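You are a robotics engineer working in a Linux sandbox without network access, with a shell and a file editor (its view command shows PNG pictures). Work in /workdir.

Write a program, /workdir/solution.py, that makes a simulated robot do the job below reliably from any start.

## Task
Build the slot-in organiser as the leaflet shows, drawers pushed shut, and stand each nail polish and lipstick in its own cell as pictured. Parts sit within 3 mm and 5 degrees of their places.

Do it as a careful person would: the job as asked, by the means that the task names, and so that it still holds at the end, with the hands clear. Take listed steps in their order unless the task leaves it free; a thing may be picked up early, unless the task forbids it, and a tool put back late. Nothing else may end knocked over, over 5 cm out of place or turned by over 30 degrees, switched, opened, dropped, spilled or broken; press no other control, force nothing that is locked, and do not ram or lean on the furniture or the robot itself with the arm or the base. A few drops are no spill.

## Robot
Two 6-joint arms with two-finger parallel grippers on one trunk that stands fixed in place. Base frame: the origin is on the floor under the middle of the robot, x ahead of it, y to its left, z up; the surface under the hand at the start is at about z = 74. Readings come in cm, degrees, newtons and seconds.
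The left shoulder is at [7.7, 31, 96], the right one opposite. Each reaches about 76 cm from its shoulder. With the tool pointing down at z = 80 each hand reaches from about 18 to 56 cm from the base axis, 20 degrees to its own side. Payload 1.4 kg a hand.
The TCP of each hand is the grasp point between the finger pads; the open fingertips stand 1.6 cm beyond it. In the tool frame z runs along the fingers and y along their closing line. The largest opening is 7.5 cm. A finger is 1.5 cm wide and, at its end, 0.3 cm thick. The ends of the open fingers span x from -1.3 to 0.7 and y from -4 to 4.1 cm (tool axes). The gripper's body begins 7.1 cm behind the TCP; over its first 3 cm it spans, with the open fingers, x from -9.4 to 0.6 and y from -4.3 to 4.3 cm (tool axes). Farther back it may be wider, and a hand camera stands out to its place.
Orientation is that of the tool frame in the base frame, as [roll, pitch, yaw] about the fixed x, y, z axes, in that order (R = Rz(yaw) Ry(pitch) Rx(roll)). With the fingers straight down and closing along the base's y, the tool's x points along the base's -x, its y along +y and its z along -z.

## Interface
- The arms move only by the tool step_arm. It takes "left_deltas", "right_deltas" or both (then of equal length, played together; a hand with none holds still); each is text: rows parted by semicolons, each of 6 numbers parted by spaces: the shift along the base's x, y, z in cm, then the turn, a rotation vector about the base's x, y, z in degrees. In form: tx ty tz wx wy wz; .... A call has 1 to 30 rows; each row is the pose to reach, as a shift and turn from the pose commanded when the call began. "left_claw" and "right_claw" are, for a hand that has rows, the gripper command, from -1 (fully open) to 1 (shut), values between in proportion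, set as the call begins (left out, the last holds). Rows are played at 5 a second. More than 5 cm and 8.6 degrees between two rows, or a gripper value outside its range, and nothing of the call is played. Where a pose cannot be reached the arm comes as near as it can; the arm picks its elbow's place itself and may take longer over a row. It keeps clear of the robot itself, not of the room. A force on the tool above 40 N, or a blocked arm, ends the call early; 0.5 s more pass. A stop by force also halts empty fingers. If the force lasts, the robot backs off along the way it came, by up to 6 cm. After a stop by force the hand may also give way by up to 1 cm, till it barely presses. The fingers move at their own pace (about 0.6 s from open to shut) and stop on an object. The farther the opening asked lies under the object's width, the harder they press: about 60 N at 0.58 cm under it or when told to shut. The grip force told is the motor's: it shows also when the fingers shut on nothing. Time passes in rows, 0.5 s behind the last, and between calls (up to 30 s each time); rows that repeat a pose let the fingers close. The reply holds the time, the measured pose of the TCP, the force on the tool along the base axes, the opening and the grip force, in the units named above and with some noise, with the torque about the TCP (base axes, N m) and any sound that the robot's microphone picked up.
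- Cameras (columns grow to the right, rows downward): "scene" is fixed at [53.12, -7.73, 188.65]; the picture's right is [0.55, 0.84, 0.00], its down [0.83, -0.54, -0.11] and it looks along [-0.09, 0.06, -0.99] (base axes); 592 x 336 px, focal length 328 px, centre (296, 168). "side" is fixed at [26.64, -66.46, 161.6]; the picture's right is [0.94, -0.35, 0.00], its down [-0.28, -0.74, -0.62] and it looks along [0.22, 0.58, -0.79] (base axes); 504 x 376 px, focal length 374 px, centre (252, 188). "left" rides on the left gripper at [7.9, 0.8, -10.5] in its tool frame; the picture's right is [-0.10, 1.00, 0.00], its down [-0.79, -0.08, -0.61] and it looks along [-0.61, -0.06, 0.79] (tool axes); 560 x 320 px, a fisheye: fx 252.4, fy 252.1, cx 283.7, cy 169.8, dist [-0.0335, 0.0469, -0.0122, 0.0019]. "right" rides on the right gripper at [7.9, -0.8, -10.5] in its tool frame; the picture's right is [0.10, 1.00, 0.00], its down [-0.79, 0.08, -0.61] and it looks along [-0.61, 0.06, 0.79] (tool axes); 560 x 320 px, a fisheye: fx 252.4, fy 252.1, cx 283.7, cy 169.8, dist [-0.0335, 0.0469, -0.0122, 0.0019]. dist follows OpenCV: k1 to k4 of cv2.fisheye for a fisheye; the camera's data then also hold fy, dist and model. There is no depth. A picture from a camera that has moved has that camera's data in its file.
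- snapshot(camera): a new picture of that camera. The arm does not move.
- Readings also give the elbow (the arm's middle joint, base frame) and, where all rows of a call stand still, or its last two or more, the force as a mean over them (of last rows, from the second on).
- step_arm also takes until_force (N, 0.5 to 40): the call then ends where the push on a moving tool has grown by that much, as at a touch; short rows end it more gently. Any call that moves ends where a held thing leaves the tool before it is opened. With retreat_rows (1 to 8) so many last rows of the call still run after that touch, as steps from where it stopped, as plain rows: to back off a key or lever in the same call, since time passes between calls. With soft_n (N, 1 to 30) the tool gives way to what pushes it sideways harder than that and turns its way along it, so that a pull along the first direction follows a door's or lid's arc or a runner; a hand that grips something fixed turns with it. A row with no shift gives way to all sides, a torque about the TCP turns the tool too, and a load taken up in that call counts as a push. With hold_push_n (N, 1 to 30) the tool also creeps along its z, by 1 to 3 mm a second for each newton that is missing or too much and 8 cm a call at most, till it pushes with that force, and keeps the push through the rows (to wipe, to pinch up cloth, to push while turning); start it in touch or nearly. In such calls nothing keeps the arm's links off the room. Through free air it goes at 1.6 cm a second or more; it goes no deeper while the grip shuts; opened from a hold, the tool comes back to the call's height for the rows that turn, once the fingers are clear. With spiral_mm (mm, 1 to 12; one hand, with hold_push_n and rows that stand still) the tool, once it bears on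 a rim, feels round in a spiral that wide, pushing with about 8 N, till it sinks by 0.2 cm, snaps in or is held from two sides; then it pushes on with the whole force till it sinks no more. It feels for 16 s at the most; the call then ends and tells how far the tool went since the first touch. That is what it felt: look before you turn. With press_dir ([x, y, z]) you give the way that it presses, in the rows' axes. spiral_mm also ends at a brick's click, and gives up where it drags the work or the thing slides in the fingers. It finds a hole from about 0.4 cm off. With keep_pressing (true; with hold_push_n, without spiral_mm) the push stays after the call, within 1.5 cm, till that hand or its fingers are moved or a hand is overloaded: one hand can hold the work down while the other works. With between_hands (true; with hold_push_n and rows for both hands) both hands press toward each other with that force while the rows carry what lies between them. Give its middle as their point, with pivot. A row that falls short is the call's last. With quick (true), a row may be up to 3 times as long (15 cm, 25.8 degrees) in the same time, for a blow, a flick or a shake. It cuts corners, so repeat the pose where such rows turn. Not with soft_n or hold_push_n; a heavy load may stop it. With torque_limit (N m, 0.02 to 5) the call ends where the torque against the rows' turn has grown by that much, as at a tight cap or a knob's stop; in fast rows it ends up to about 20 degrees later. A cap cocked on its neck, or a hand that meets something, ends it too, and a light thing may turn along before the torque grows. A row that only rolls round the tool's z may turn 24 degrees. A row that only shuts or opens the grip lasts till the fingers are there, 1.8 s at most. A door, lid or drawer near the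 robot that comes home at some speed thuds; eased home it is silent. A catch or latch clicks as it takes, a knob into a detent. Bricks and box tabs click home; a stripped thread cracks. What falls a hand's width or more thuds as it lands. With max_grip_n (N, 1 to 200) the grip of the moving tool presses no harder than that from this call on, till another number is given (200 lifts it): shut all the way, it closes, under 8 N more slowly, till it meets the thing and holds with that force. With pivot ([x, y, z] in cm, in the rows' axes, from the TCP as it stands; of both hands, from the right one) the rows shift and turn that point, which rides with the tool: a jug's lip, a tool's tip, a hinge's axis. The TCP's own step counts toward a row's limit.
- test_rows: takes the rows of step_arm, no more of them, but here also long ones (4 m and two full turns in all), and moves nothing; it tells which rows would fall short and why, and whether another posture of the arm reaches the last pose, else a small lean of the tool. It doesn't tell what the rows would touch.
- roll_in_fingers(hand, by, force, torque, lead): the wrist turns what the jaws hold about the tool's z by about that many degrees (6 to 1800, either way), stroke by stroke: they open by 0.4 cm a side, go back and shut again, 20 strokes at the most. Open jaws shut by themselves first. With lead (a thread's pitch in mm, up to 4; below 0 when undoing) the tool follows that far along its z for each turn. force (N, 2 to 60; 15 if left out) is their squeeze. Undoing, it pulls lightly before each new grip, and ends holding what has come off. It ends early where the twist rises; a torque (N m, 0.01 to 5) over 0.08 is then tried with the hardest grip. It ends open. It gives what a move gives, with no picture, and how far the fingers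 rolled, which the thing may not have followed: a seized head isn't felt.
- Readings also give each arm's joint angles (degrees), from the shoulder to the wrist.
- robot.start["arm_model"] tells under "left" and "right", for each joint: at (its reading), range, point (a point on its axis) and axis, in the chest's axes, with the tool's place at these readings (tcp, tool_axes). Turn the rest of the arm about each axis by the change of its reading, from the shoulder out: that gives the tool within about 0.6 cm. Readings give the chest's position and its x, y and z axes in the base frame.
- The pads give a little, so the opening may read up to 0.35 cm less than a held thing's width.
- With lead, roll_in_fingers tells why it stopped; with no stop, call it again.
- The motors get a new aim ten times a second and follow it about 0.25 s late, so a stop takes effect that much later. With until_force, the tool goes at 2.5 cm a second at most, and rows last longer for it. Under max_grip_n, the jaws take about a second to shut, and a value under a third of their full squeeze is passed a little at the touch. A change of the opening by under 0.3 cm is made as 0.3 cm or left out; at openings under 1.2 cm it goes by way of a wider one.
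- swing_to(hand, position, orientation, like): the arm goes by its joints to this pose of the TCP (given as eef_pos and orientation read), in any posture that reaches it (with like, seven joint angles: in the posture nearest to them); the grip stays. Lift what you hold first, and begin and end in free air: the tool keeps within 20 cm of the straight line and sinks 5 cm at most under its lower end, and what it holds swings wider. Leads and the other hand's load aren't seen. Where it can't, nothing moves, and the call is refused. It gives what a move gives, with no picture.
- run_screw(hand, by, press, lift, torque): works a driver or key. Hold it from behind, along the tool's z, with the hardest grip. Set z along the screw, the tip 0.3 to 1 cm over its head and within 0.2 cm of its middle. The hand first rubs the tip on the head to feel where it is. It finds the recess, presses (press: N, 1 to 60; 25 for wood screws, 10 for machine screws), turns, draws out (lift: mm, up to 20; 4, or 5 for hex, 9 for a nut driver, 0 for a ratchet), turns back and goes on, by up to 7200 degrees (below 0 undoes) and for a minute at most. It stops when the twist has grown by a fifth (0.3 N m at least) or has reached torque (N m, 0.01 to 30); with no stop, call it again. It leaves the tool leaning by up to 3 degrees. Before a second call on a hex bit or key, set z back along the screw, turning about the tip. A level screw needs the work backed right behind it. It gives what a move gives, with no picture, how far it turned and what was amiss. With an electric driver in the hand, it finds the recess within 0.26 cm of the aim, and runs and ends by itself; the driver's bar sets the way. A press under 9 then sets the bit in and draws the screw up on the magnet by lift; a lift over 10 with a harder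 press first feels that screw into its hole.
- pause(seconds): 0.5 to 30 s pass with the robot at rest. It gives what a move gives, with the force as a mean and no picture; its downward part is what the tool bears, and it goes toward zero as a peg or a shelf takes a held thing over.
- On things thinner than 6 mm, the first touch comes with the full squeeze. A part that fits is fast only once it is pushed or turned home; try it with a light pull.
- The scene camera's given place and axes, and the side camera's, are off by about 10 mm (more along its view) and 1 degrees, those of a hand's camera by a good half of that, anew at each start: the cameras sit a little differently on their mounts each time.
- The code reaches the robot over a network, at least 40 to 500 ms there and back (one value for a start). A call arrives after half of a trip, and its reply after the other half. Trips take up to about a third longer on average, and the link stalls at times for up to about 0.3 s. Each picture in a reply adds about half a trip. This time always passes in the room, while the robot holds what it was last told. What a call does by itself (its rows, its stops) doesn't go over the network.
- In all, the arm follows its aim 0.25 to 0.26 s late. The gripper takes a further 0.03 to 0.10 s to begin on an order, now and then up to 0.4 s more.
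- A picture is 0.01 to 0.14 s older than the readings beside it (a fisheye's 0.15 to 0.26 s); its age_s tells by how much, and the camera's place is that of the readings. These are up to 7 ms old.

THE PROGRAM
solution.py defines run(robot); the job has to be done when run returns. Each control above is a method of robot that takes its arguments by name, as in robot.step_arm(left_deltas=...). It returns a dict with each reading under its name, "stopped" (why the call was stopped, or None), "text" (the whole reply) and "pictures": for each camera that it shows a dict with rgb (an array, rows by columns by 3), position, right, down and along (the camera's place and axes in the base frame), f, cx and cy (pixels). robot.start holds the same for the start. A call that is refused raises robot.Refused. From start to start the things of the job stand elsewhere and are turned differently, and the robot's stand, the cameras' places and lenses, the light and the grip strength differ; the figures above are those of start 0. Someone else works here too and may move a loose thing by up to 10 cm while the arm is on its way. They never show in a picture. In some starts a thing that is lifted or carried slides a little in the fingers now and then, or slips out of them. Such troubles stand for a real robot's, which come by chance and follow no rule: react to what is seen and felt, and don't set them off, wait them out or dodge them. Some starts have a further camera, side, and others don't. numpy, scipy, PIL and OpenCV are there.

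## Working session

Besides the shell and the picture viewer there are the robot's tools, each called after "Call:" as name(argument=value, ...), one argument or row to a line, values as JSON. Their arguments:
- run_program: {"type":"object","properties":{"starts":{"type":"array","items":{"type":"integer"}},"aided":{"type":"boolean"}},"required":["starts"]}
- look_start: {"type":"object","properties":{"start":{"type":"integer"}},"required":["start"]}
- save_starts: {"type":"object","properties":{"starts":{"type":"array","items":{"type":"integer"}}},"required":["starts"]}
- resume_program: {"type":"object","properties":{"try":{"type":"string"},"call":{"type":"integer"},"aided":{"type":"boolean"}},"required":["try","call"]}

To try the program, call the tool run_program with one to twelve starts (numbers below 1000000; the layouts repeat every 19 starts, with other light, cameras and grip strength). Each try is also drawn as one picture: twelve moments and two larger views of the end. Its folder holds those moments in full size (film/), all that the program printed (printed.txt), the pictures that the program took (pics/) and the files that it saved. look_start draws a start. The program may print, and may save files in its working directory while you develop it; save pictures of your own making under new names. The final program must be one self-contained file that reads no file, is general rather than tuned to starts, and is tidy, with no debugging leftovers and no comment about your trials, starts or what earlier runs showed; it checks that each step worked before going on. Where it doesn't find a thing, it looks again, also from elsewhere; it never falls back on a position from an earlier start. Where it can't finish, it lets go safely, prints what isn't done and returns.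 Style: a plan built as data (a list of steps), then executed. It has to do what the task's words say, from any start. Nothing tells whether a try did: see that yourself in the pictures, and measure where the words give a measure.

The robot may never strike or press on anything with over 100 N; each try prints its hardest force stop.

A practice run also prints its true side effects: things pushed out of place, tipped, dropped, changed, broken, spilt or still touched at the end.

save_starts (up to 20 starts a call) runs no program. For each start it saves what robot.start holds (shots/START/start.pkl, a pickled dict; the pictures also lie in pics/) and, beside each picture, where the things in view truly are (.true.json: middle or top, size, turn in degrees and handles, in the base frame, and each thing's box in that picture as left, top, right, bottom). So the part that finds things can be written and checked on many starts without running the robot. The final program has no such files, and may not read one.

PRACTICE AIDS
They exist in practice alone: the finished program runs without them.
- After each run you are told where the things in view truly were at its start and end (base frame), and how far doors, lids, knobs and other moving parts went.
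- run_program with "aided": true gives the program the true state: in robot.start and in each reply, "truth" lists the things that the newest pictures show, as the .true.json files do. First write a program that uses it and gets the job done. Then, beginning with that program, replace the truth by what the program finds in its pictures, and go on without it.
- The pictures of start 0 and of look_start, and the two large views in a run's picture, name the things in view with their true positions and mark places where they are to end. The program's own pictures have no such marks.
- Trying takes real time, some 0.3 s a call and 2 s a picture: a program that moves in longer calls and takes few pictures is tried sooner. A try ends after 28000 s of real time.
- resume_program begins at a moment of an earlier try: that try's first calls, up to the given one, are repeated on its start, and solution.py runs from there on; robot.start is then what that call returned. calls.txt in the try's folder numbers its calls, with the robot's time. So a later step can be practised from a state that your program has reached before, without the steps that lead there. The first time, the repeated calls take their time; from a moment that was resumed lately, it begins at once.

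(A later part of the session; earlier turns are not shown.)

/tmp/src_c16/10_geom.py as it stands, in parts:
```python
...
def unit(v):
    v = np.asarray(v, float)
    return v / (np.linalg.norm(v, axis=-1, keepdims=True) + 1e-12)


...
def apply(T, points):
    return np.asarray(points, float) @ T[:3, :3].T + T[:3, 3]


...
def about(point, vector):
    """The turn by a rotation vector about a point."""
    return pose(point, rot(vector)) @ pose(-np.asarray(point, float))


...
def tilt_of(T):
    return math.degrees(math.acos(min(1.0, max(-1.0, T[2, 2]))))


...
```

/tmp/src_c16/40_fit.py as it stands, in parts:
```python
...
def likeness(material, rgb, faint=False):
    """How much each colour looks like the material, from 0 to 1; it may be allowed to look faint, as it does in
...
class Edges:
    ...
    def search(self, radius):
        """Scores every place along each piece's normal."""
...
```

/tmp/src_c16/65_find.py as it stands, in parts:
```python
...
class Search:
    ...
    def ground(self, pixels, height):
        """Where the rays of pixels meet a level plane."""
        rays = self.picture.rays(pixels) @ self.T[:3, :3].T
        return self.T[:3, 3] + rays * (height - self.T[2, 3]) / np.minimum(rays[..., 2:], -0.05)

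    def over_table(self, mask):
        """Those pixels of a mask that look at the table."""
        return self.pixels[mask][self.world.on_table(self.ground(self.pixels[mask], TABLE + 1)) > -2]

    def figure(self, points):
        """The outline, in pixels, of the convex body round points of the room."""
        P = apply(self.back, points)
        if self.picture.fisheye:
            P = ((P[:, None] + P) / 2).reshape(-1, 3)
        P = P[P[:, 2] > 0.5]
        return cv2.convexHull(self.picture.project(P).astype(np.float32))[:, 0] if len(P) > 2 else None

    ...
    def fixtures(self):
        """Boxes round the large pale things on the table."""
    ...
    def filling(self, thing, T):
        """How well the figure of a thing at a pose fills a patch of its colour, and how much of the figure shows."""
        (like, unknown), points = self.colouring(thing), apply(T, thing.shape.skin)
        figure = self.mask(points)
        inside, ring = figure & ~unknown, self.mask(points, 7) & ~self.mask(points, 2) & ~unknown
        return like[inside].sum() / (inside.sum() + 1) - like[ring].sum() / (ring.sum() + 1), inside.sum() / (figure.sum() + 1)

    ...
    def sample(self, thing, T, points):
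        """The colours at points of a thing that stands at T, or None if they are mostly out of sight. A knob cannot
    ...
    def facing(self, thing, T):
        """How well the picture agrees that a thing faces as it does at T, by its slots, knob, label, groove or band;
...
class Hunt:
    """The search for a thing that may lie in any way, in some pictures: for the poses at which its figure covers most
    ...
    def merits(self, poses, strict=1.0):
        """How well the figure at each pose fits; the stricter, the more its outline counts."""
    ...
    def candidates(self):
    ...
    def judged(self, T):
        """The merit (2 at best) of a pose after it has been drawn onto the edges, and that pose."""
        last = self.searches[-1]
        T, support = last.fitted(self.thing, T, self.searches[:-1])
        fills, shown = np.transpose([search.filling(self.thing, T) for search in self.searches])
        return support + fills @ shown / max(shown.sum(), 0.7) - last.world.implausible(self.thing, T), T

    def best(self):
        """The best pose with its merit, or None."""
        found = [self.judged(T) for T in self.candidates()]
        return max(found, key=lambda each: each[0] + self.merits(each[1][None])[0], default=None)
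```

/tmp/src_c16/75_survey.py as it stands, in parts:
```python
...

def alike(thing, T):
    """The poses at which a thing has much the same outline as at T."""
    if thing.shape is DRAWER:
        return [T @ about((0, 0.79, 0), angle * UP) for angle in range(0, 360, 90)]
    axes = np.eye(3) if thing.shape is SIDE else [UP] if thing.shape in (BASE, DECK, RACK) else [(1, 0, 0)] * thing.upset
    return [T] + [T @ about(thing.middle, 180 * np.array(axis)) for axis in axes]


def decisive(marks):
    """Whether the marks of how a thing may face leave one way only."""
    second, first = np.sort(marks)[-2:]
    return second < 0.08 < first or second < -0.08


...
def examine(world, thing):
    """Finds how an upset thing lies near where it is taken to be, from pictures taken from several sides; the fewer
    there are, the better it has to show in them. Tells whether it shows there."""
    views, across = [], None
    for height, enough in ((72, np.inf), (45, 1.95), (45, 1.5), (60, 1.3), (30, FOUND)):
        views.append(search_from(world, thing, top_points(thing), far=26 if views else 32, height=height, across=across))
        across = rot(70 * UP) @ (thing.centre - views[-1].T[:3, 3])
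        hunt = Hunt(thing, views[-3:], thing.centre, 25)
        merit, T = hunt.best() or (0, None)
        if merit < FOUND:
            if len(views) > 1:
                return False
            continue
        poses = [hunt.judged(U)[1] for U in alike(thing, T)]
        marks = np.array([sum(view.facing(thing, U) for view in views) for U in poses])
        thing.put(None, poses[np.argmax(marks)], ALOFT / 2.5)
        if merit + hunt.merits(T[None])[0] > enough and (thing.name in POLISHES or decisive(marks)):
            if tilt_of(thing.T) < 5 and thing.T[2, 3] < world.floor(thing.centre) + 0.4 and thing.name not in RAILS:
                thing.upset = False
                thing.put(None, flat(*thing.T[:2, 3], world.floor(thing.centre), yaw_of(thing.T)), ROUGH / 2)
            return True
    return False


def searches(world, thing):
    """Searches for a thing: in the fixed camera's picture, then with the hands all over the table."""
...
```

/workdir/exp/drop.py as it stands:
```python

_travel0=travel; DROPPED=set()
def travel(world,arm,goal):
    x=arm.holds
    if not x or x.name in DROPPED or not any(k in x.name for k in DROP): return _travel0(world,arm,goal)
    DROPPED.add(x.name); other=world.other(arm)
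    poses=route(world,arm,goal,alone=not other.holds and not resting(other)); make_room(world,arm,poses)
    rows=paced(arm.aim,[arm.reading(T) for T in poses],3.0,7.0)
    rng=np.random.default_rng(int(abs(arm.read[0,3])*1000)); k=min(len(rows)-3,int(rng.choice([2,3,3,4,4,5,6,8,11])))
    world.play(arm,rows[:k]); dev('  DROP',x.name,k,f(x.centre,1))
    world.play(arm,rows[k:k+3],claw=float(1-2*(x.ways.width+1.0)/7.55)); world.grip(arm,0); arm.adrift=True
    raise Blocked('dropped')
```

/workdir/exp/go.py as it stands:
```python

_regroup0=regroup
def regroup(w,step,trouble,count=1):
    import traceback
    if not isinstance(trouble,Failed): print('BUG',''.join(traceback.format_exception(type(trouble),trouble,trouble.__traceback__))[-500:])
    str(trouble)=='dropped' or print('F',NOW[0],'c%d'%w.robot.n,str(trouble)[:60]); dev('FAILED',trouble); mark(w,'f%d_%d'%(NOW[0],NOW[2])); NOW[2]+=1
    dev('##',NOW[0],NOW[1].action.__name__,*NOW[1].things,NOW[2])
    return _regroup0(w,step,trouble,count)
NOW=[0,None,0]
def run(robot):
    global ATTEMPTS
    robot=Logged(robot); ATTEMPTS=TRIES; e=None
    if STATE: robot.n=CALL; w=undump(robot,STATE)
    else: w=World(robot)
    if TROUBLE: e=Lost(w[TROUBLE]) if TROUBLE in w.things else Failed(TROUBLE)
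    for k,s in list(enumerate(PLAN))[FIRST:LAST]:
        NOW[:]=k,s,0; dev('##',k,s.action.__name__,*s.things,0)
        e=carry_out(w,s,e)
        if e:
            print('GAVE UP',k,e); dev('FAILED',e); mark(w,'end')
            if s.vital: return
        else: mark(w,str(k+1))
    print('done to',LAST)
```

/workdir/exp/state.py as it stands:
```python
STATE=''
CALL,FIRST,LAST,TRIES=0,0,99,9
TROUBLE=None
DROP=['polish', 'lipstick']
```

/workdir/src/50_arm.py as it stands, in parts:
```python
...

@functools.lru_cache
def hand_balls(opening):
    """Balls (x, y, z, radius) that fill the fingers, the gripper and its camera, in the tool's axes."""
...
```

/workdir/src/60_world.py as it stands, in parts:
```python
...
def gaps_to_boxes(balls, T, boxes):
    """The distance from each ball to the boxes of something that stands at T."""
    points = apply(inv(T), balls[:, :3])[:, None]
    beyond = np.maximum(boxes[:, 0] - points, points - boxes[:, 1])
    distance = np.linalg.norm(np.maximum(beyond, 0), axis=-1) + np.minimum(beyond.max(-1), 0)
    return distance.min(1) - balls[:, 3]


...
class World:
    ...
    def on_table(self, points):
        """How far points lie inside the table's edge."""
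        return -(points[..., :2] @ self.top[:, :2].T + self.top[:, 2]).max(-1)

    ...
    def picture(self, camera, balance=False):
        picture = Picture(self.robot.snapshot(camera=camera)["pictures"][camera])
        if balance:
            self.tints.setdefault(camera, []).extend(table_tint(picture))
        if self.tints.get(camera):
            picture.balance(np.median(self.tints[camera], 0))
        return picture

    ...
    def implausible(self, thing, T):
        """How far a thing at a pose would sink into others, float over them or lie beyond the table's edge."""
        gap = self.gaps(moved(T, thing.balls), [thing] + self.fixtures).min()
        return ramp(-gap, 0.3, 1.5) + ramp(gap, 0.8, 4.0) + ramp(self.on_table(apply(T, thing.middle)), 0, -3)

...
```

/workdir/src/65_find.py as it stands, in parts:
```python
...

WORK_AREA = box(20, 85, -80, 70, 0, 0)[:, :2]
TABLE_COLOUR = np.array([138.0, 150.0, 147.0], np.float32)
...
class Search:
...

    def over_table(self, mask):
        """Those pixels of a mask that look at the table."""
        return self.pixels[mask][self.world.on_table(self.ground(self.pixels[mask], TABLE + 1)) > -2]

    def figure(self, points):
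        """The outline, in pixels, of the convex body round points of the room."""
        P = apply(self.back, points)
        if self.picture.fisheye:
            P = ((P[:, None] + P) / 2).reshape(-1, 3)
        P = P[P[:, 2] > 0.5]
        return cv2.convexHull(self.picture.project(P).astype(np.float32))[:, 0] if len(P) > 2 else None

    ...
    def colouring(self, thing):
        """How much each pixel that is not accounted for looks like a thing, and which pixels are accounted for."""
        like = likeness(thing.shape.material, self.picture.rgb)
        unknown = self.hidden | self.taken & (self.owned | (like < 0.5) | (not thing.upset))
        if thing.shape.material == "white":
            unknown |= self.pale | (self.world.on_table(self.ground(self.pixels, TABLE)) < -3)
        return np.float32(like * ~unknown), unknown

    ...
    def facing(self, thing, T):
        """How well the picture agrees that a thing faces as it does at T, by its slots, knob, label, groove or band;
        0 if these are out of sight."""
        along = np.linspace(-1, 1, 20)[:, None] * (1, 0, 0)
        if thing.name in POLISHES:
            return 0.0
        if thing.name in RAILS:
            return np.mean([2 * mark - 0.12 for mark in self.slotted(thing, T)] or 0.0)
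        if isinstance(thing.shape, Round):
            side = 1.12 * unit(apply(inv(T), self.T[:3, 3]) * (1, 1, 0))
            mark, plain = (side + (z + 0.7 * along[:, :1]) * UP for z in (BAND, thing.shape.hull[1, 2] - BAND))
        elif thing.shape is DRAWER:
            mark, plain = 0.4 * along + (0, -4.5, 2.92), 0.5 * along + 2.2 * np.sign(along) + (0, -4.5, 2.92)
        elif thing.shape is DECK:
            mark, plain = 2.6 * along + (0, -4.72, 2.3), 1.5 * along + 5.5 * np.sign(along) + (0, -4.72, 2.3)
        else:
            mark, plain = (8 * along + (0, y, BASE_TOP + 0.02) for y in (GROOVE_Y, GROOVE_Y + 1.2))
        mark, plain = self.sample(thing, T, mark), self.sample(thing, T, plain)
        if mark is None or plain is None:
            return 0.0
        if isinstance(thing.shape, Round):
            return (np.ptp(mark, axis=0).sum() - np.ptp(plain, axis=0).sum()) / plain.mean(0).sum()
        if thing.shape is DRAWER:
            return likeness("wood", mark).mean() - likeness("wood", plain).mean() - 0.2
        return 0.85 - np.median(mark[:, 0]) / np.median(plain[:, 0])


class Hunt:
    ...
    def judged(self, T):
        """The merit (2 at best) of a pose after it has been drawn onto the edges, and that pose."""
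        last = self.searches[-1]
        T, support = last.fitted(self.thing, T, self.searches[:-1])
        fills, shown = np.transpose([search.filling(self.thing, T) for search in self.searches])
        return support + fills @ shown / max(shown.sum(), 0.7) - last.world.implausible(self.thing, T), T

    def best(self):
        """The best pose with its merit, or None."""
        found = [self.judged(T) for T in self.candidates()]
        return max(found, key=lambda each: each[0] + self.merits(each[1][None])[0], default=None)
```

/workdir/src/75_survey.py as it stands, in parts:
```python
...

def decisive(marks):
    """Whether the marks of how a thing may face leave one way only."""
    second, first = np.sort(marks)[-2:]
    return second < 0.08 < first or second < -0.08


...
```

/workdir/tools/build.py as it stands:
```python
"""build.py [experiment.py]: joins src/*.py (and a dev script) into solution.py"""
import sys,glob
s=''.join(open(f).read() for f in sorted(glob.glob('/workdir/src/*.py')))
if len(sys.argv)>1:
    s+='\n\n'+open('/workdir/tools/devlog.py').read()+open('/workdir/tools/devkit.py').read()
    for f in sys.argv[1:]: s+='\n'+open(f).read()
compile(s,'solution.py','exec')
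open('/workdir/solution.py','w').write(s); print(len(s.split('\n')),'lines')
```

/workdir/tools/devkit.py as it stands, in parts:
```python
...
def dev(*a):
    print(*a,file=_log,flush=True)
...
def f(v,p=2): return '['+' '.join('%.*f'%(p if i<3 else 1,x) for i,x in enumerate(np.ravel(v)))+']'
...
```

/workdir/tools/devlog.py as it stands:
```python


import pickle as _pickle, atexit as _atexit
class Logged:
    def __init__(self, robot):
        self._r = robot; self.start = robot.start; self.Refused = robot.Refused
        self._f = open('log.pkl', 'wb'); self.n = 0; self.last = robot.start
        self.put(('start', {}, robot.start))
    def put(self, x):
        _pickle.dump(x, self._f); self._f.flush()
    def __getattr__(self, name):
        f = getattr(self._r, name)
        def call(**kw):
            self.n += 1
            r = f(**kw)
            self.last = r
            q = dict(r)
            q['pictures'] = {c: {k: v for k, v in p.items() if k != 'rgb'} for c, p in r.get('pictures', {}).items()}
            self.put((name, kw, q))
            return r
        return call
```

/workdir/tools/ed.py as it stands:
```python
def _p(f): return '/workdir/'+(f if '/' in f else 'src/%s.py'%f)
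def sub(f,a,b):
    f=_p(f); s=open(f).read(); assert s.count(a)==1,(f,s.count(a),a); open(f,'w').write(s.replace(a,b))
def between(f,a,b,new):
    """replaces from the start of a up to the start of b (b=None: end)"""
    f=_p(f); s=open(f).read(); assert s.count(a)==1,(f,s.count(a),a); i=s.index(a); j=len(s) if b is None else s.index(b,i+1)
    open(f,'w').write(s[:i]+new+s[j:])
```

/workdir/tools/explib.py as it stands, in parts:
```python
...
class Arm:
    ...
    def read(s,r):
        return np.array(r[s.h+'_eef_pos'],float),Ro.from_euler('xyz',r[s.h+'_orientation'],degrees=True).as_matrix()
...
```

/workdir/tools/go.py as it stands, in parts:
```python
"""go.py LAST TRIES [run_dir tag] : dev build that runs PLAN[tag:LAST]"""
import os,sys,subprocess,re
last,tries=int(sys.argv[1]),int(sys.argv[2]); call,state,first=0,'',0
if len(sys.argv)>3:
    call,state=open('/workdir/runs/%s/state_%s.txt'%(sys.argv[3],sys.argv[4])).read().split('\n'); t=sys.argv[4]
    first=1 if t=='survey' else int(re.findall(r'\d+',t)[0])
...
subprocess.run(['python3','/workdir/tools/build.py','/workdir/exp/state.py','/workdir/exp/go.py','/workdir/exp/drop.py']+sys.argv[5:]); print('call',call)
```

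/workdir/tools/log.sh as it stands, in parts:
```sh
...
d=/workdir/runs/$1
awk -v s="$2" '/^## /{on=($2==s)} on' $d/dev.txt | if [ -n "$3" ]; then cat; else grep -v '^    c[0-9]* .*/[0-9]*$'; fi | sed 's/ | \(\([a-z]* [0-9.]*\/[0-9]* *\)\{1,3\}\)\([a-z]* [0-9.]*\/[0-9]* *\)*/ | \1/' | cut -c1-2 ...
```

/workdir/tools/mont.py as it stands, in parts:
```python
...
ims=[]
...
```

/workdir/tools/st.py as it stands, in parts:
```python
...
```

```bash
cd /workdir && grep -n "likeness" -B2 -A16 src/20_cam.py | head -5; grep -ln "def likeness" src/*; sed -n '/^COLOURS\|^HUES\|^MATERIAL/,/^class\|^def [a-k]/p' src/30_shapes.py src/20_cam.py src/40_fit.py | head -5; grep -n "def likeness" -B20 -A16 src/*.py | cut -d- -f3- | cut -c1-150; cat tools/lying.py | head -40
```

```text
src/40_fit.py
# ----------------------------------------------------------------------------------------------
# Fitting shapes to the edges in pictures
# ----------------------------------------------------------------------------------------------


# Hue, its leeway and the least saturation of each paint.
PAINTS = {"red": (359, 7, 0.52), "orange": (21, 7, 0.56), "yellow": (51, 9, 0.5), "green": (106, 18, 0.33),
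          "teal": (177, 14, 0.36), "blue": (226, 8, 0.4), "purple": (285, 18, 0.27), "pink": (343, 7, 0.3)}


src/40_fit.py:11:def likeness(material, rgb, faint=False):
    """How much each colour looks like the material, from 0 to 1; it may be allowed to look faint, as it does in
    glare and in shade."""
    r, g, b = rgb[..., 0], rgb[..., 1], rgb[..., 2]
    top, low = rgb.max(-1) + 1, rgb.min(-1) + 1
    if material == "wood":
        return ramp((r - b) / top, 0.17, 0.3) * ramp((g - b) / (np.abs(r - b) + 1), 0.25, 0.38) * ramp(r + 40 * faint, 40, 70)
    if material == "white":
        return ramp(low / top + 0.08 * faint, 0.66, 0.8) * ramp(top + 40 * faint, 65, 105) * ramp(r / (g + 1), 0.93, 0.97)
    if material == "rose":
        return ramp((r - g) / top, 0.06, 0.14) * ramp((g - b) / (np.abs(r - b) + 1), 0.45, 0.3) * ramp(r, 60, 90)
    if material == "table":
        green = ramp((g - r) / top, 0.02, 0.05) * ramp(np.abs(g - b) / top, 0.09, 0.05)
        return green * ramp(low / top, 0.7, 0.8) * ramp(top, 65, 85) * ramp(top, 225, 200)
    if material == "dark":
        return ramp(top, 125, 85) * ramp(top - low, 45, 25)
    hue, leeway, saturation = PAINTS[material]
"""lying.py run tag name n : plans for random lying poses"""
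import sys,time
exec(open('/workdir/tools/st.py').read())
run,tag,name,n=sys.argv[1:5]
w=state(run,tag); x=w[name]; rng=np.random.default_rng(1)
for a in w.arms: a.holds=None; a.read=a.aim=a.links(REST)[0]; a.joints=np.array(REST,float)
out=[]
while len(out)<int(n):
    R=turn(z=rng.uniform(0,360))@turn(x=rng.choice([-90,90]))
    T=shift(rng.uniform(28,58),rng.uniform(-45,45),TABLE)@resting_on(x,R)
    x.on=None; x.upset=True; x.put(None,T,ALOFT/2.5)
    if w.gaps(moved(shift(z=0.3)@T,x.balls),[x]).min()<0.2: continue
    t=time.time(); hs=rescues(w,x,T)
    if not hs: out.append('-'); print(f(x.centre,0),'none'); continue
    ok=[bool(h.ways is GRASPS[x.shape] or shortest_relay(w,x,h.arm,h.ways.held[h.index],h.ways.width)) for h in hs[:8]]
    print(f(x.centre,0),''.join(h.arm.name[0].upper() if o else h.arm.name[0] for h,o in zip(hs,ok)),'%.0fs'%(time.time()-t)); out.append(1)
```

```bash
cd /workdir && sed -n 26,34p src/40_fit.py; ls runs/036_start64/L06[1-3]*; python3 tools/mont.py v/a.png 0.6 3 0 $(ls runs/036_start64/L06[1-3]* | head -6)
```

```text
        return ramp(top, 125, 85) * ramp(top - low, 45, 25)
    hue, leeway, saturation = PAINTS[material]
    off = np.abs(wrap(np.degrees(np.arctan2(math.sqrt(3) * (g - b), 2 * r - g - b)) - hue))
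    if faint:
        return ramp(1 - low / top, 0.1, 0.2) * ramp(off, 3 * leeway, 2 * leeway)
    return ramp(1 - low / top, saturation - 0.14, saturation) * ramp(off, 1.8 * leeway, leeway) * ramp(top, 25, 45)


# The colour mix that is higher on a part than beside it.
runs/036_start64/L0612.jpg
runs/036_start64/L0612w.jpg
runs/036_start64/L0613.jpg
runs/036_start64/L0616.jpg
runs/036_start64/L0618.jpg
runs/036_start64/L0623.jpg
runs/036_start64/L0625.jpg
runs/036_start64/L0627.jpg
runs/036_start64/L0629.jpg
runs/036_start64/L0631.jpg
runs/036_start64/L0633.jpg
runs/036_start64/L0635.jpg
runs/036_start64/L0637.jpg
runs/036_start64/L0639.jpg
```

View /workdir/v/a.png

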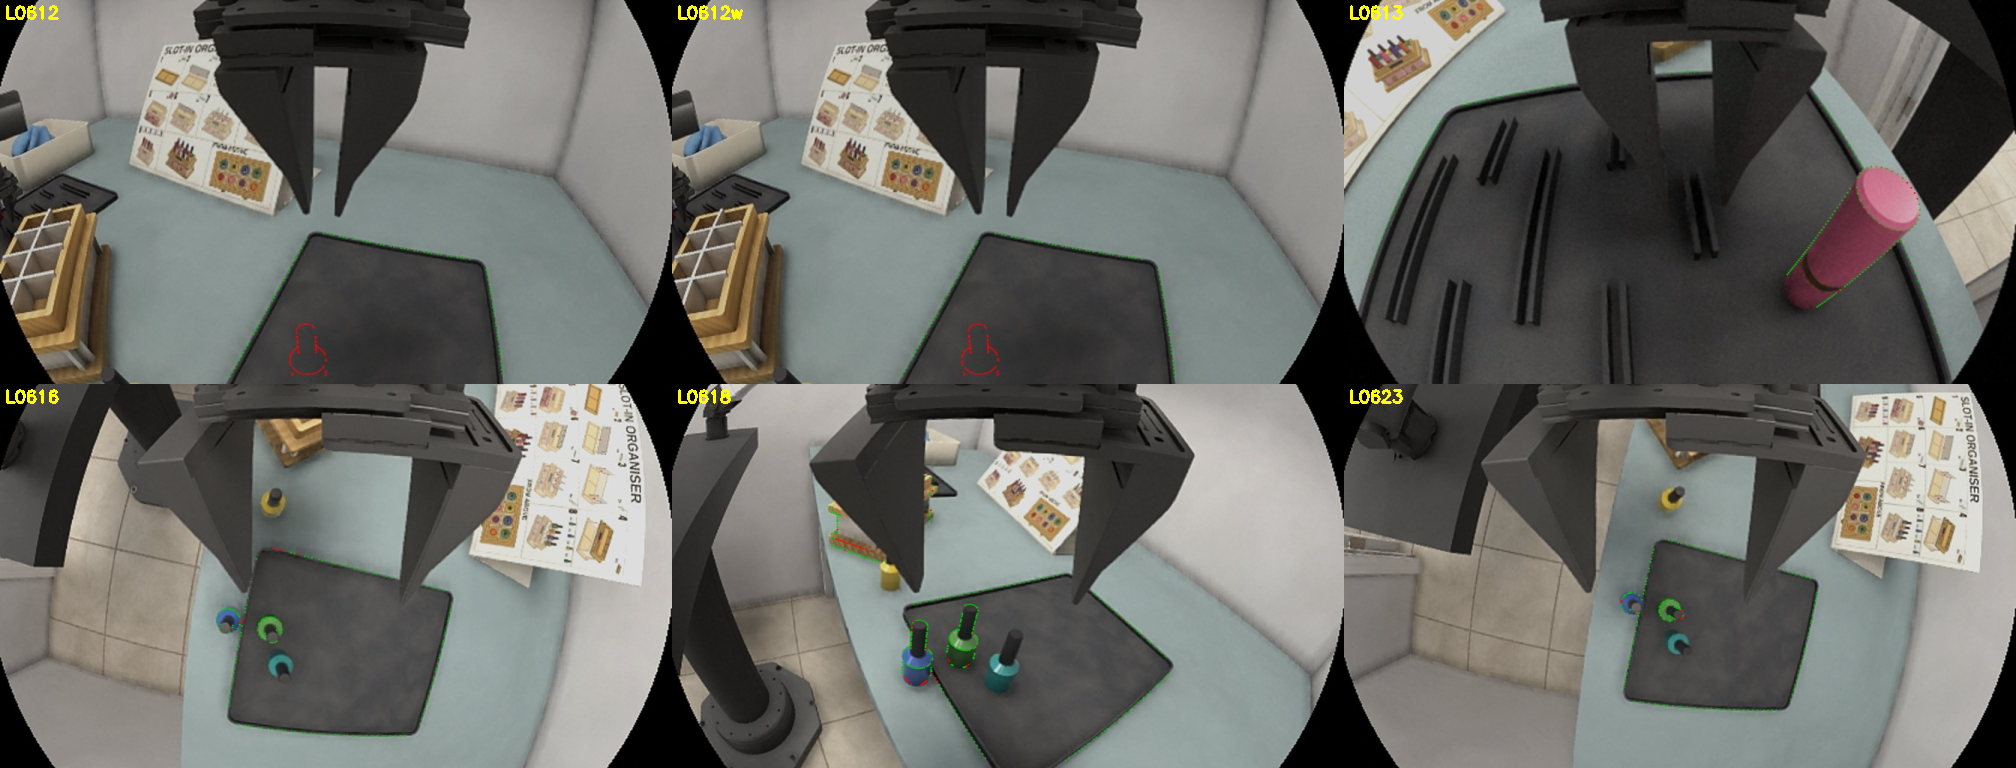

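```bash
cd /workdir && cat >> tools/devkit.py <<'E'
_judged0=Hunt.judged
def _judged(self,T):
    m,U=_judged0(self,T); fs=np.transpose([s.filling(self.thing,U) for s in self.searches]); w=self.searches[-1].world
    dev('     judged %.2f+%.2f'%(m,self.merits(U[None])[0]),'c',f(apply(U,self.thing.middle),1),'tilt %.0f'%tilt_of(U),'fill',fs[0],'shown',fs[1],'impl %.2f'%w.implausible(self.thing,U)); return m,U
Hunt.judged=_judged
E
TROUBLE=x python3 tools/go.py 19 4 036_start64 f17_0
```

```text
3430 lines
call 609
```

Call:
resume_program(
  try="036_start64",
  call=609,
  aided=true,
)

```text
start 64: the program ran to its end; ended at 1759 s after 145 calls; force stops 0; side effects: none; picture: runs/041_start64/film.png
truly, at the start (base frame, cm): organiser base middle [51.5, -13.1, 75.0], turned -31.0 degrees; back panel middle [68.6, 15.6, 77.5], turned -91.0 degrees; side panel middle [64.4, 22.0, 77.5], turned -91.0 degrees; side panel middle [64.0, 9.4, 77.5], turned -91.0 degrees; small drawer middle [54.0, -42.5, 76.7], turned -92.0 degrees; small drawer middle [53.6, -54.5, 76.7], turned -92.0 degrees; top deck middle [66.6, -48.9, 76.2], turned -92.0 degrees; long divider middle [59.8, 15.8, 76.0], turned -91.0 degrees; short divider middle [55.7, 21.9, 76.0], turned -91.0 degrees; short divider middle [55.4, 9.9, 76.0], turned -91.0 degrees; short divider middle [51.4, 16.1, 76.0], turned -91.0 degrees; teal nail polish middle [44.8, -53.6, 78.5], turned -95.0 degrees; yellow nail polish middle [42.5, -29.5, 78.0], turned 44.0 degrees; blue nail polish middle [39.9, -45.4, 78.0], turned -90.0 degrees; green nail polish middle [45.3, -45.4, 78.5], turned -92.0 degrees; red lipstick middle [52.4, 25.6, 78.2], turned 171.0 degrees
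truly, at the end (base frame, cm): organiser base middle [47.0, -12.2, 75.0], turned -137.0 degrees; back panel middle [49.5, -14.9, 77.8], turned -137.0 degrees; side panel middle [53.6, -6.2, 77.8], turned -47.0 degrees; side panel middle [40.6, -18.4, 77.8], turned -47.0 degrees; small drawer middle [49.2, -8.0, 77.8], turned -137.0 degrees; small drawer middle [42.8, -14.0, 77.8], turned -137.0 degrees; top deck middle [47.0, -12.2, 81.9], turned -137.0 degrees; long divider middle [47.0, -12.2, 82.7], turned -136.0 degrees; short divider middle [50.2, -9.2, 82.7], turned 133.0 degrees; short divider middle [43.8, -15.3, 82.7], turned 133.0 degrees; short divider middle [47.0, -12.2, 82.7], turned 134.0 degrees; teal nail polish middle [47.4, -50.0, 78.5], turned -93.0 degrees; yellow nail polish middle [42.6, -29.5, 78.0], turned 44.0 degrees; blue nail polish middle [39.9, -45.4, 78.0], turned -90.0 degrees; green nail polish middle [45.3, -45.4, 78.5], turned -92.0 degrees; red lipstick middle [51.6, 25.3, 78.2], turned 172.0 degrees
F 17 c609 x
GAVE UP 17 the teal polish is nowhere to be seen
F 18 c668 the teal polish is nowhere to be seen
GAVE UP 18 the yellow polish is nowhere to be seen
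done to 19
```

```bash
cd /workdir; grep "judged\|EXAM\|  L" runs/041_start64/dev.txt | cut -c1-150 | head -30
```

```text
  L613 0.2s r[0.08 -0.14 -0.17 0.2 0.2 0.3] | teapol 0.00/37 tra 1.00/44
  L613w 0.3s r[0.14 -0.20 -0.22 0.1 0.1 0.4] | teapol 0.00/38 tra 1.00/44
  L614 0.1s l[0.03 -0.01 -0.02 0.0 -0.0 -0.0] | rac 1.00/56 pinlip 0.95/88
  L617 0.2s r[0.07 0.23 -0.33 -0.2 -0.3 0.2] | grepol 1.00/13 tra 0.88/60 blupol 1.00/12
     judged 1.44+-0.15 c [46.7 -50.0 79.1] tilt 17 fill [0.62] shown [1.] impl 0.00
     judged 1.23+-0.06 c [46.5 -49.7 80.3] tilt 19 fill [0.56] shown [1.] impl 0.18
     judged 0.25+0.26 c [46.9 -50.2 77.4] tilt 160 fill [0.7] shown [1.] impl 0.45
     judged 0.63+0.10 c [46.3 -49.5 80.1] tilt 160 fill [0.63] shown [1.] impl 0.00
     judged 1.45+-0.67 c [46.7 -50.1 79.1] tilt 16 fill [0.62] shown [1.] impl 0.00
     judged 0.88+-0.36 c [46.4 -50.0 79.1] tilt 163 fill [0.54] shown [1.] impl 0.00
  L619 0.2s r[0.09 0.12 -0.09 0.2 -0.4 -0.4] | grepol 0.96/40 blupol 0.92/42 tra 0.92/54 dec 0.91/7 bas 0.76/24 rigsid 0.81/4
     judged 1.65+0.20 c [46.7 -50.4 78.5] tilt 2 fill [0.66 0.74] shown [1. 1.] impl 0.00
     judged -0.56+-0.01 c [44.8 -45.6 78.3] tilt 3 fill [0. 0.] shown [0.01 0.01] impl 0.97
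     judged 1.09+-0.53 c [46.5 -50.2 78.8] tilt 17 fill [0.57 0.63] shown [1. 1.] impl 0.00
     judged 0.59+-0.07 c [47.4 -49.8 73.4] tilt 173 fill [0.55 0.81] shown [1. 1.] impl 1.00
     judged 1.65+0.19 c [46.7 -50.3 78.5] tilt 1 fill [0.64 0.73] shown [1. 1.] impl 0.00
     judged 0.36+-1.43 c [46.6 -50.4 77.8] tilt 178 fill [0.33 0.09] shown [1. 1.] impl 0.30
  L621 0.2s r[-0.17 0.17 -0.12 -0.1 -0.1 -0.2] | grepol 0.84/43 blupol 0.97/39 tra 0.96/58
     judged 0.54+0.24 c [46.9 -50.6 74.4] tilt 169 fill [0.72 0.71 0.74] shown [1. 1. 1.] impl 1.00
     judged -0.91+-0.11 c [38.6 -47.4 76.4] tilt 78 fill [0.   0.   0.01] shown [0.11 0.01 0.05] impl 1.00
     judged 0.25+-0.37 c [49.4 -48.5 75.4] tilt 89 fill [0.4  0.75 0.36] shown [1. 1. 1.] impl 0.54
     judged 0.70+-0.42 c [45.0 -52.1 78.5] tilt 64 fill [0.45 0.67 0.37] shown [1. 1. 1.] impl 0.06
  EXAMINED False teapol c[46.7 -50.3 78.5] yaw -40 tilt 1 err[-0.7 -0.3 -0.0] true yaw -93.0 tilt 0 z 74.5-82.4/[74.5, 82.5]
     judged 1.52+-0.02 c [45.5 -48.6 81.5] tilt 25 fill [0.76] shown [0.99] impl 0.10
     judged 1.57+0.36 c [44.9 -47.7 82.6] tilt 24 fill [0.78] shown [0.99] impl 0.00
     judged 0.54+0.36 c [46.9 -50.7 75.0] tilt 150 fill [0.78] shown [0.99] impl 1.00
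     judged 1.65+-0.00 c [44.9 -47.7 83.8] tilt 159 fill [0.75] shown [0.99] impl 0.10
  L626 0.2s r[-0.06 0.10 -0.31 -0.2 0.0 -0.1] | grepol 0.96/17 blupol 0.95/9 tra 0.99/53
     judged 0.76+0.35 c [47.2 -50.5 74.3] tilt 169 fill [0.76] shown [1.] impl 1.00
     judged 0.30+0.33 c [46.8 -50.2 77.1] tilt 158 fill [0.76] shown [1.] impl 0.46
```

```bash
cd /workdir && ls runs/041_start64/pics | head -12; cat > /tmp/v1.py <<'E'
import sys,glob
exec(open('/workdir/tools/st.py').read())
fs=sorted(glob.glob('/workdir/runs/041_start64/pics/*right.png'))[1:5]
rows=[]
for fn in fs:
    rgb=cv2.imread(fn)[:,:,::-1].astype(np.float32); like=likeness('teal',rgb); fl=likeness('teal',rgb,True)
    sm=cv2.blur(like,(15,15)); y,x=np.unravel_index(np.argmax(sm),sm.shape); sl=np.s_[max(0,y-40):max(0,y-40)+80,max(0,x-40):max(0,x-40)+80]
    a=np.hstack([rgb[sl][::-1,::-1],np.repeat(like[sl][::-1,::-1,None]*255,3,2)])
    if a.shape[:2]==(80,160): rows.append(cv2.resize(a,None,fx=4,fy=4,interpolation=cv2.INTER_NEAREST))
cv2.imwrite('/workdir/v/a.png',np.vstack([np.hstack(rows[:2]),np.hstack(rows[2:4])])[:,:,::-1] if len(rows)>3 else np.hstack(rows)[:,:,::-1])
E
python3 /tmp/v1.py
```

```text
673_right.json
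673_right.png
674_left.json
674_left.png
678_right.json
678_right.png
680_right.json
680_right.png
682_right.json
682_right.png
685_scene.json
685_scene.png[ WARN:0@2.502] global loadsave.cpp:1063 imwrite_ Unsupported depth image for selected encoder is fallbacked to CV_8U.
```

View /workdir/v/a.png

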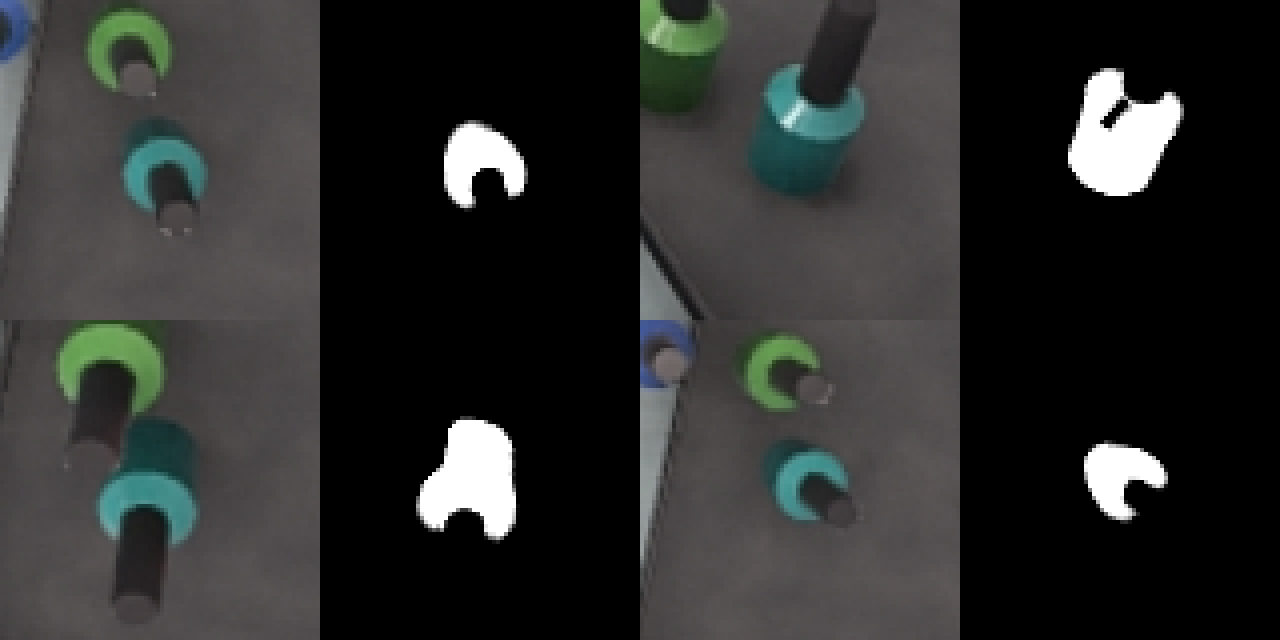

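```bash
cd /workdir && cat > /tmp/e3.py <<'E'
exec(open('/workdir/tools/ed.py').read())
sub('65_find','''        like = likeness(thing.shape.material, self.picture.rgb)
        unknown = self.hidden | self.taken & (self.owned | (like < 0.5) | (not thing.upset))
''','''        like = likeness(thing.shape.material, self.picture.rgb)
        unknown = self.hidden | self.taken & (self.owned | (like < 0.5) | (not thing.upset))
        if thing.upset and thing.name in POLISHES:
            like = without_notches(np.float32(like * ~unknown))
''')
sub('65_find','''@functools.lru_cache
def samples(''','''def without_notches(image):
    """An image in which each patch is filled to its convex outline, as a bottle is where its cap hides it."""
    for outline in cv2.findContours(np.uint8(image > 0.5), cv2.RETR_EXTERNAL, cv2.CHAIN_APPROX_SIMPLE)[0]:
        cv2.fillConvexPoly(image, cv2.convexHull(outline), 1.0)
    return image


def alike(thing, T):
    """The poses at which a thing has much the same outline as at T."""
    if thing.shape is DRAWER:
        return [T @ about((0, 0.79, 0), angle * UP) for angle in range(0, 360, 90)]
    axes = np.eye(3) if thing.shape is SIDE else [UP] if thing.shape in (BASE, DECK, RACK) else [(1, 0, 0)] * thing.upset
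    middle = thing.shape.skin.mean(0) if thing.name in POLISHES else thing.middle
    return [T] + [T @ about(middle, 180 * np.array(axis)) for axis in axes]


@functools.lru_cache
def samples(''')
between('75_survey','def alike(thing, T):','def decisive(','')
sub('65_find','''        if thing.name in POLISHES:
            return 0.0
''','''        if thing.name in POLISHES:
            cap = self.sample(thing, T, 0.75 * unit(apply(inv(T), self.T[:3, 3]) * (1, 1, 0)) + (6.3 + along[:, :1]) * UP)
            return 0.0 if cap is None else min(0.0, likeness("dark", cap).mean() - 0.6)
''')
sub('65_find','''by its slots, knob, label, groove or band;
        0 if these are out of sight."""''','''by its slots, knob, label, groove, cap or
        band; 0 if these are out of sight."""''')
sub('65_find','''    def best(self):
        """The best pose with its merit, or None."""
        found = [self.judged(T) for T in self.candidates()]
''','''    def best(self, *earlier):
        """The best of the poses found and some earlier ones, with its merit, or None."""
        poses = list(self.candidates())
        if self.thing.name in POLISHES:
            poses = [U for T in poses for U in alike(self.thing, T)]
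        found = [self.judged(T) for T in poses + list(earlier)]
''')
sub('65_find','''        return support + fills @ shown / max(shown.sum(), 0.7) - last.world.implausible(self.thing, T), T
''','''        merit = support + fills @ shown / max(shown.sum(), 0.7) - last.world.implausible(self.thing, T)
        return merit + np.mean([search.facing(self.thing, T) for search in self.searches if self.thing.name in POLISHES] or 0), T
''')
sub('75_survey','merit, T = hunt.best() or (0, None)','merit, T = hunt.best(thing.T)')
E
python3 /tmp/e3.py; sed -n '/^def examine/,/^def searches/p' src/75_survey.py; grep -n "EXAM\|find" runs/041_start64/dev.txt | grep "yel" | head -8 | cut -c1-150
```

```text
def examine(world, thing):
    """Finds how an upset thing lies near where it is taken to be, from pictures taken from several sides; the fewer
    there are, the better it has to show in them. Tells whether it shows there."""
    views, across = [], None
    for height, enough in ((72, np.inf), (45, 1.95), (45, 1.5), (60, 1.3), (30, FOUND)):
        views.append(search_from(world, thing, top_points(thing), far=26 if views else 32, height=height, across=across))
        across = rot(70 * UP) @ (thing.centre - views[-1].T[:3, 3])
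        hunt = Hunt(thing, views[-3:], thing.centre, 25)
        merit, T = hunt.best(thing.T)
        if merit < FOUND:
            if len(views) > 1:
                return False
            continue
        poses = [hunt.judged(U)[1] for U in alike(thing, T)]
        marks = np.array([sum(view.facing(thing, U) for view in views) for U in poses])
        thing.put(None, poses[np.argmax(marks)], ALOFT / 2.5)
        if merit + hunt.merits(T[None])[0] > enough and (thing.name in POLISHES or decisive(marks)):
            if tilt_of(thing.T) < 5 and thing.T[2, 3] < world.floor(thing.centre) + 0.4 and thing.name not in RAILS:
                thing.upset = False
                thing.put(None, flat(*thing.T[:2, 3], world.floor(thing.centre), yaw_of(thing.T)), ROUGH / 2)
            return True
    return False


def searches(world, thing):
361:  find yellow polish 0.87 [82.7 -18.9 76.4] yaw -173 tilt 81
369:  find yellow polish 1.15 [89.7 -16.7 74.5] yaw -129 tilt 22
384:  EXAMINED False yelpol c[90.3 -15.4 78.2] yaw -129 tilt 22 err[47.7 14.1 0.2] true yaw 44.0 tilt 0 z 73.9-82.5/[74.0, 82.0]
392:  find yellow polish 1.19 [89.5 -16.4 75.6] yaw -102 tilt 47
411:  EXAMINED False yelpol c[87.3 -14.5 78.3] yaw -102 tilt 47 err[44.7 15.0 0.3] true yaw 44.0 tilt 0 z 74.1-82.6/[74.0, 82.0]
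419:  find yellow polish 0.89 [87.4 -17.1 76.2] yaw -176 tilt 94
423:  find yellow polish None
427:  find yellow polish None
```

```bash
cd /workdir && cat > /tmp/e4.py <<'E'
exec(open('/workdir/tools/ed.py').read())
between('65_find','    def over_table(self, mask):','    def figure(self, points):','''    def over_table(self, mask):
        """Those pixels of a mask that look at the table, within the arms' reach and beside the fixtures."""
        points = self.ground(self.pixels[mask], TABLE + 1)
        near = cdist(points, [arm.foot for arm in self.world.arms]).min(1) < REACH
        free = [gaps_to_boxes(np.c_[points, 0 * near], each.T, each.shape.boxes) > 0 for each in self.world.fixtures]
        return self.pixels[mask][np.all([self.world.on_table(points) > -2, near, *free], 0)]

''')
sub('65_find','WORK_AREA = box(20, 85, -80, 70, 0, 0)[:, :2]','WORK_AREA, REACH = box(20, 85, -80, 70, 0, 0)[:, :2], 75.0')
E
python3 /tmp/e4.py; grep -n "over_table" src/*.py; TROUBLE=x python3 tools/go.py 19 4 036_start64 f17_0
```

```text
src/65_find.py:93:    def over_table(self, mask):
src/65_find.py:365:        seeds = [(search, search.over_table(like > 0.5)) for search, (like, _) in zip(self.searches, self.images)]
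3448 lines
call 609
```

Call:
resume_program(
  try="036_start64",
  call=609,
  aided=true,
)

```text
start 64: the program ran to its end; ended at 1577 s after 93 calls; force stops 0; side effects: none; picture: runs/042_start64/film.png
truly, at the start (base frame, cm): organiser base middle [51.5, -13.1, 75.0], turned -31.0 degrees; back panel middle [68.6, 15.6, 77.5], turned -91.0 degrees; side panel middle [64.4, 22.0, 77.5], turned -91.0 degrees; side panel middle [64.0, 9.4, 77.5], turned -91.0 degrees; small drawer middle [54.0, -42.5, 76.7], turned -92.0 degrees; small drawer middle [53.6, -54.5, 76.7], turned -92.0 degrees; top deck middle [66.6, -48.9, 76.2], turned -92.0 degrees; long divider middle [59.8, 15.8, 76.0], turned -91.0 degrees; short divider middle [55.7, 21.9, 76.0], turned -91.0 degrees; short divider middle [55.4, 9.9, 76.0], turned -91.0 degrees; short divider middle [51.4, 16.1, 76.0], turned -91.0 degrees; teal nail polish middle [44.8, -53.6, 78.5], turned -95.0 degrees; yellow nail polish middle [42.5, -29.5, 78.0], turned 44.0 degrees; blue nail polish middle [39.9, -45.4, 78.0], turned -90.0 degrees; green nail polish middle [45.3, -45.4, 78.5], turned -92.0 degrees; red lipstick middle [52.4, 25.6, 78.2], turned 171.0 degrees
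truly, at the end (base frame, cm): organiser base middle [47.0, -12.2, 75.0], turned -137.0 degrees; back panel middle [49.5, -14.9, 77.8], turned -137.0 degrees; side panel middle [53.6, -6.2, 77.8], turned -47.0 degrees; side panel middle [40.6, -18.3, 77.8], turned -47.0 degrees; small drawer middle [49.2, -8.0, 77.8], turned -137.0 degrees; small drawer middle [42.8, -14.0, 77.8], turned -137.0 degrees; top deck middle [47.0, -12.2, 81.9], turned -137.0 degrees; long divider middle [47.0, -12.2, 82.7], turned -137.0 degrees; short divider middle [50.2, -9.2, 82.7], turned 133.0 degrees; short divider middle [43.8, -15.2, 82.7], turned 133.0 degrees; short divider middle [47.1, -12.2, 82.7], turned 134.0 degrees; teal nail polish middle [53.5, -9.2, 85.2], turned 1.0 degrees; yellow nail polish middle [50.1, -12.0, 85.2], turned 9.0 degrees; blue nail polish middle [39.9, -45.4, 78.0], turned -90.0 degrees; green nail polish middle [45.3, -45.4, 78.5], turned -92.0 degrees; red lipstick middle [51.6, 25.3, 78.2], turned 172.0 degrees
F 17 c609 x
done to 19
```

```bash
cd /workdir && cat > /tmp/e5.py <<'E'
exec(open('/workdir/tools/ed.py').read())
between('65_find','def alike(thing, T):','@functools.lru_cache\ndef samples(','')
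sub('75_survey','def decisive(marks):','''def alike(thing, T):
    """The poses at which a thing has much the same outline as at T."""
    if thing.shape is DRAWER:
        return [T @ about((0, 0.79, 0), angle * UP) for angle in range(0, 360, 90)]
    if thing.name in POLISHES:
        return [T]
    axes = np.eye(3) if thing.shape is SIDE else [UP] if thing.shape in (BASE, DECK, RACK) else [(1, 0, 0)] * thing.upset
    return [T] + [T @ about(thing.middle, 180 * np.array(axis)) for axis in axes]


def decisive(marks):''')
sub('65_find','''        if self.thing.name in POLISHES:
            poses = [U for T in poses for U in alike(self.thing, T)]
''','''        if self.thing.name in POLISHES + DRAWERS:
            poses += [T @ about(self.middle, (180, 0, 0)) for T in poses]
''')
sub('tools/devkit.py',"    dev('     judged","    if 0: dev('     judged")
sub('tools/devkit.py',"m,U=_judged0(self,T); fs=np.transpose([s.filling(self.thing,U) for s in self.searches]); w=self.searches[-1].world\n    if 0: dev('     judged %.2f+%.2f'%(m,self.merits(U[None])[0]),'c',f(apply(U,self.thing.middle),1),'tilt %.0f'%tilt_of(U),'fill',fs[0],'shown',fs[1],'impl %.2f'%w.implausible(self.thing,U)); return m,U","m,U=_judged0(self,T); dev('     judged %.2f'%m,'c',f(apply(U,self.thing.middle),1),'tilt %.0f'%tilt_of(U)); return m,U")
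E
python3 /tmp/e5.py; sed -i "s/grep -v '^    c\[0-9\]\* /grep -v 'judged' | grep -v '^    c[0-9]* /" tools/log.sh; cat tools/log.sh; bash tools/log.sh 036_start64 6 | grep -v "truth\|  L" | cut -c1-140 | head -44; python3 tools/go.py 99 9
```

```text
#!/bin/bash
# log.sh run step [all] : the dev log of one step, without plain moves unless asked
d=/workdir/runs/$1
awk -v s="$2" '/^## /{on=($2==s)} on' $d/dev.txt | if [ -n "$3" ]; then cat; else grep -v 'judged' | grep -v '^    c[0-9]* .*/[0-9]*$'; fi | sed 's/ | \(\([a-z]* [0-9.]*\/[0-9]* *\)\{1,3\}\)\([a-z]* [0-9.]*\/[0-9]* *\)*/ | \1/' | cut -c1-200
## 6 fit_in right side 0
  SEIZE left ways 0 cost 6.9 [-2.5 0.0 4.0] tool tilt 40
   stroke spot [0.54 -0.21 5.33] want [1.00 -0.30 6.00] rot [-5.6 0.9 -0.5] want [-6.0 0.0 0.0]
   stroke spot [0.64 0.11 5.33] want [1.00 0.15 5.80] rot [-5.7 0.8 -0.1] want [-6.0 0.0 0.0]
   stroke spot [0.25 -0.25 4.06] want [1.00 0.00 5.30] rot [-0.1 1.9 -0.7] want [0.0 0.0 0.0]
   stroke spot [0.87 -0.05 2.98] want [0.90 0.00 2.90] rot [-0.4 8.1 -0.3] want [0.0 8.0 0.0]
   stroke spot [0.05 -0.30 3.00] want [-0.35 0.00 2.80] rot [-0.6 7.5 -0.4] want [0.0 8.0 0.0]
   stroke spot [0.58 -0.11 3.04] want [0.00 0.00 2.30] rot [-0.2 -1.2 -0.2] want [0.0 0.0 0.0]
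FAILED the right side did not slip in
== f6_0 call 248 cpu 69
## 6 fit_in right side 1
   stroke spot [1.04 0.36 6.04] want [1.00 0.30 6.00] rot [6.2 -0.2 -0.2] want [6.0 0.0 0.0]
   stroke spot [0.52 -0.30 5.37] want [1.00 -0.15 5.80] rot [5.9 0.9 -0.5] want [6.0 0.0 0.0]
   stroke spot [0.25 -0.02 4.48] want [1.00 0.00 5.30] rot [-0.0 1.7 -0.4] want [0.0 0.0 0.0]
   stroke spot [0.62 0.02 2.97] want [0.90 0.00 2.90] rot [0.0 8.3 -0.1] want [0.0 8.0 0.0]
   stroke spot [-0.34 -0.17 2.68] want [-0.35 0.00 2.80] rot [-0.0 8.0 -0.4] want [0.0 8.0 0.0]
   stroke spot [-0.35 0.02 2.00] want [0.00 0.00 2.30] rot [0.1 0.5 -0.4] want [0.0 0.0 0.0]
   stroke spot [-0.38 -0.10 0.30] want [0.00 0.00 0.70] rot [-0.0 0.8 -0.5] want [0.0 0.0 0.0]
   stroke spot [-0.33 -0.02 0.02] want [0.00 0.00 0.00] rot [0.1 0.4 -0.5] want [0.0 0.0 0.0]
   stroke spot [-0.39 0.04 -0.04] want [0.00 0.00 0.00] rot [0.3 0.7 -0.3] want [0.0 0.0 0.0]
   misfit 1.14 [-0.03 -0.00 0.33 0.5 0.1 0.1]
FAILED the right side did not go home
== f6_1 call 278 cpu 71
## 6 fit_in right side 2
   stroke spot [0.41 -0.17 5.35] want [1.00 -0.30 6.00] rot [-6.0 1.1 0.0] want [-6.0 0.0 0.0]
   stroke spot [0.47 0.12 5.32] want [1.00 0.15 5.80] rot [-5.7 1.1 -0.3] want [-6.0 0.0 0.0]
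   stroke spot [0.18 -0.18 4.18] want [1.00 0.00 5.30] rot [-0.1 1.9 -0.7] want [0.0 0.0 0.0]
   stroke spot [0.70 -0.04 3.00] want [0.90 0.00 2.90] rot [-0.2 8.2 -0.4] want [0.0 8.0 0.0]
   stroke spot [-0.35 -0.31 2.69] want [-0.35 0.00 2.80] rot [-0.5 8.1 -0.6] want [0.0 8.0 0.0]
   stroke spot [-0.26 -0.07 1.69] want [0.00 0.00 2.30] rot [-0.0 0.8 -0.3] want [0.0 0.0 0.0]
   stroke spot [-0.25 -0.21 0.17] want [0.00 0.00 0.70] rot [-0.3 0.7 -0.6] want [0.0 0.0 0.0]
   stroke spot [-0.27 -0.24 0.06] want [0.00 0.00 0.00] rot [0.0 0.9 -0.8] want [0.0 0.0 0.0]
   stroke spot [-0.28 -0.04 0.01] want [0.00 0.00 0.00] rot [0.1 0.5 -0.6] want [0.0 0.0 0.0]
   misfit 1.25 [-0.01 -0.02 0.33 0.0 -0.5 0.0]
FAILED the right side did not go home
== f6_2 call 301 cpu 73
## 6 fit_in right side 3
   stroke spot [0.91 0.24 6.04] want [1.00 0.30 6.00] rot [6.1 -0.0 -0.7] want [6.0 0.0 0.0]
   stroke spot [0.68 -0.35 5.32] want [1.00 -0.15 5.80] rot [5.7 0.6 -0.7] want [6.0 0.0 0.0]
   stroke spot [0.24 -0.03 4.24] want [1.00 0.00 5.30] rot [-0.2 1.7 -0.4] want [0.0 0.0 0.0]
   stroke spot [0.72 0.05 3.00] want [0.90 0.00 2.90] rot [-0.4 7.9 -0.1] want [0.0 8.0 0.0]
   stroke spot [-0.31 -0.16 2.81] want [-0.35 0.00 2.80] rot [-0.2 7.8 -0.4] want [0.0 8.0 0.0]
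   stroke spot [-0.30 -0.10 1.50] want [0.00 0.00 2.30] rot [0.0 0.5 -0.2] want [0.0 0.0 0.0]
   stroke spot [-0.19 -0.04 0.15] want [0.00 0.00 0.70] rot [-0.1 0.4 -0.4] want [0.0 0.0 0.0]
3448 lines
call 0
```

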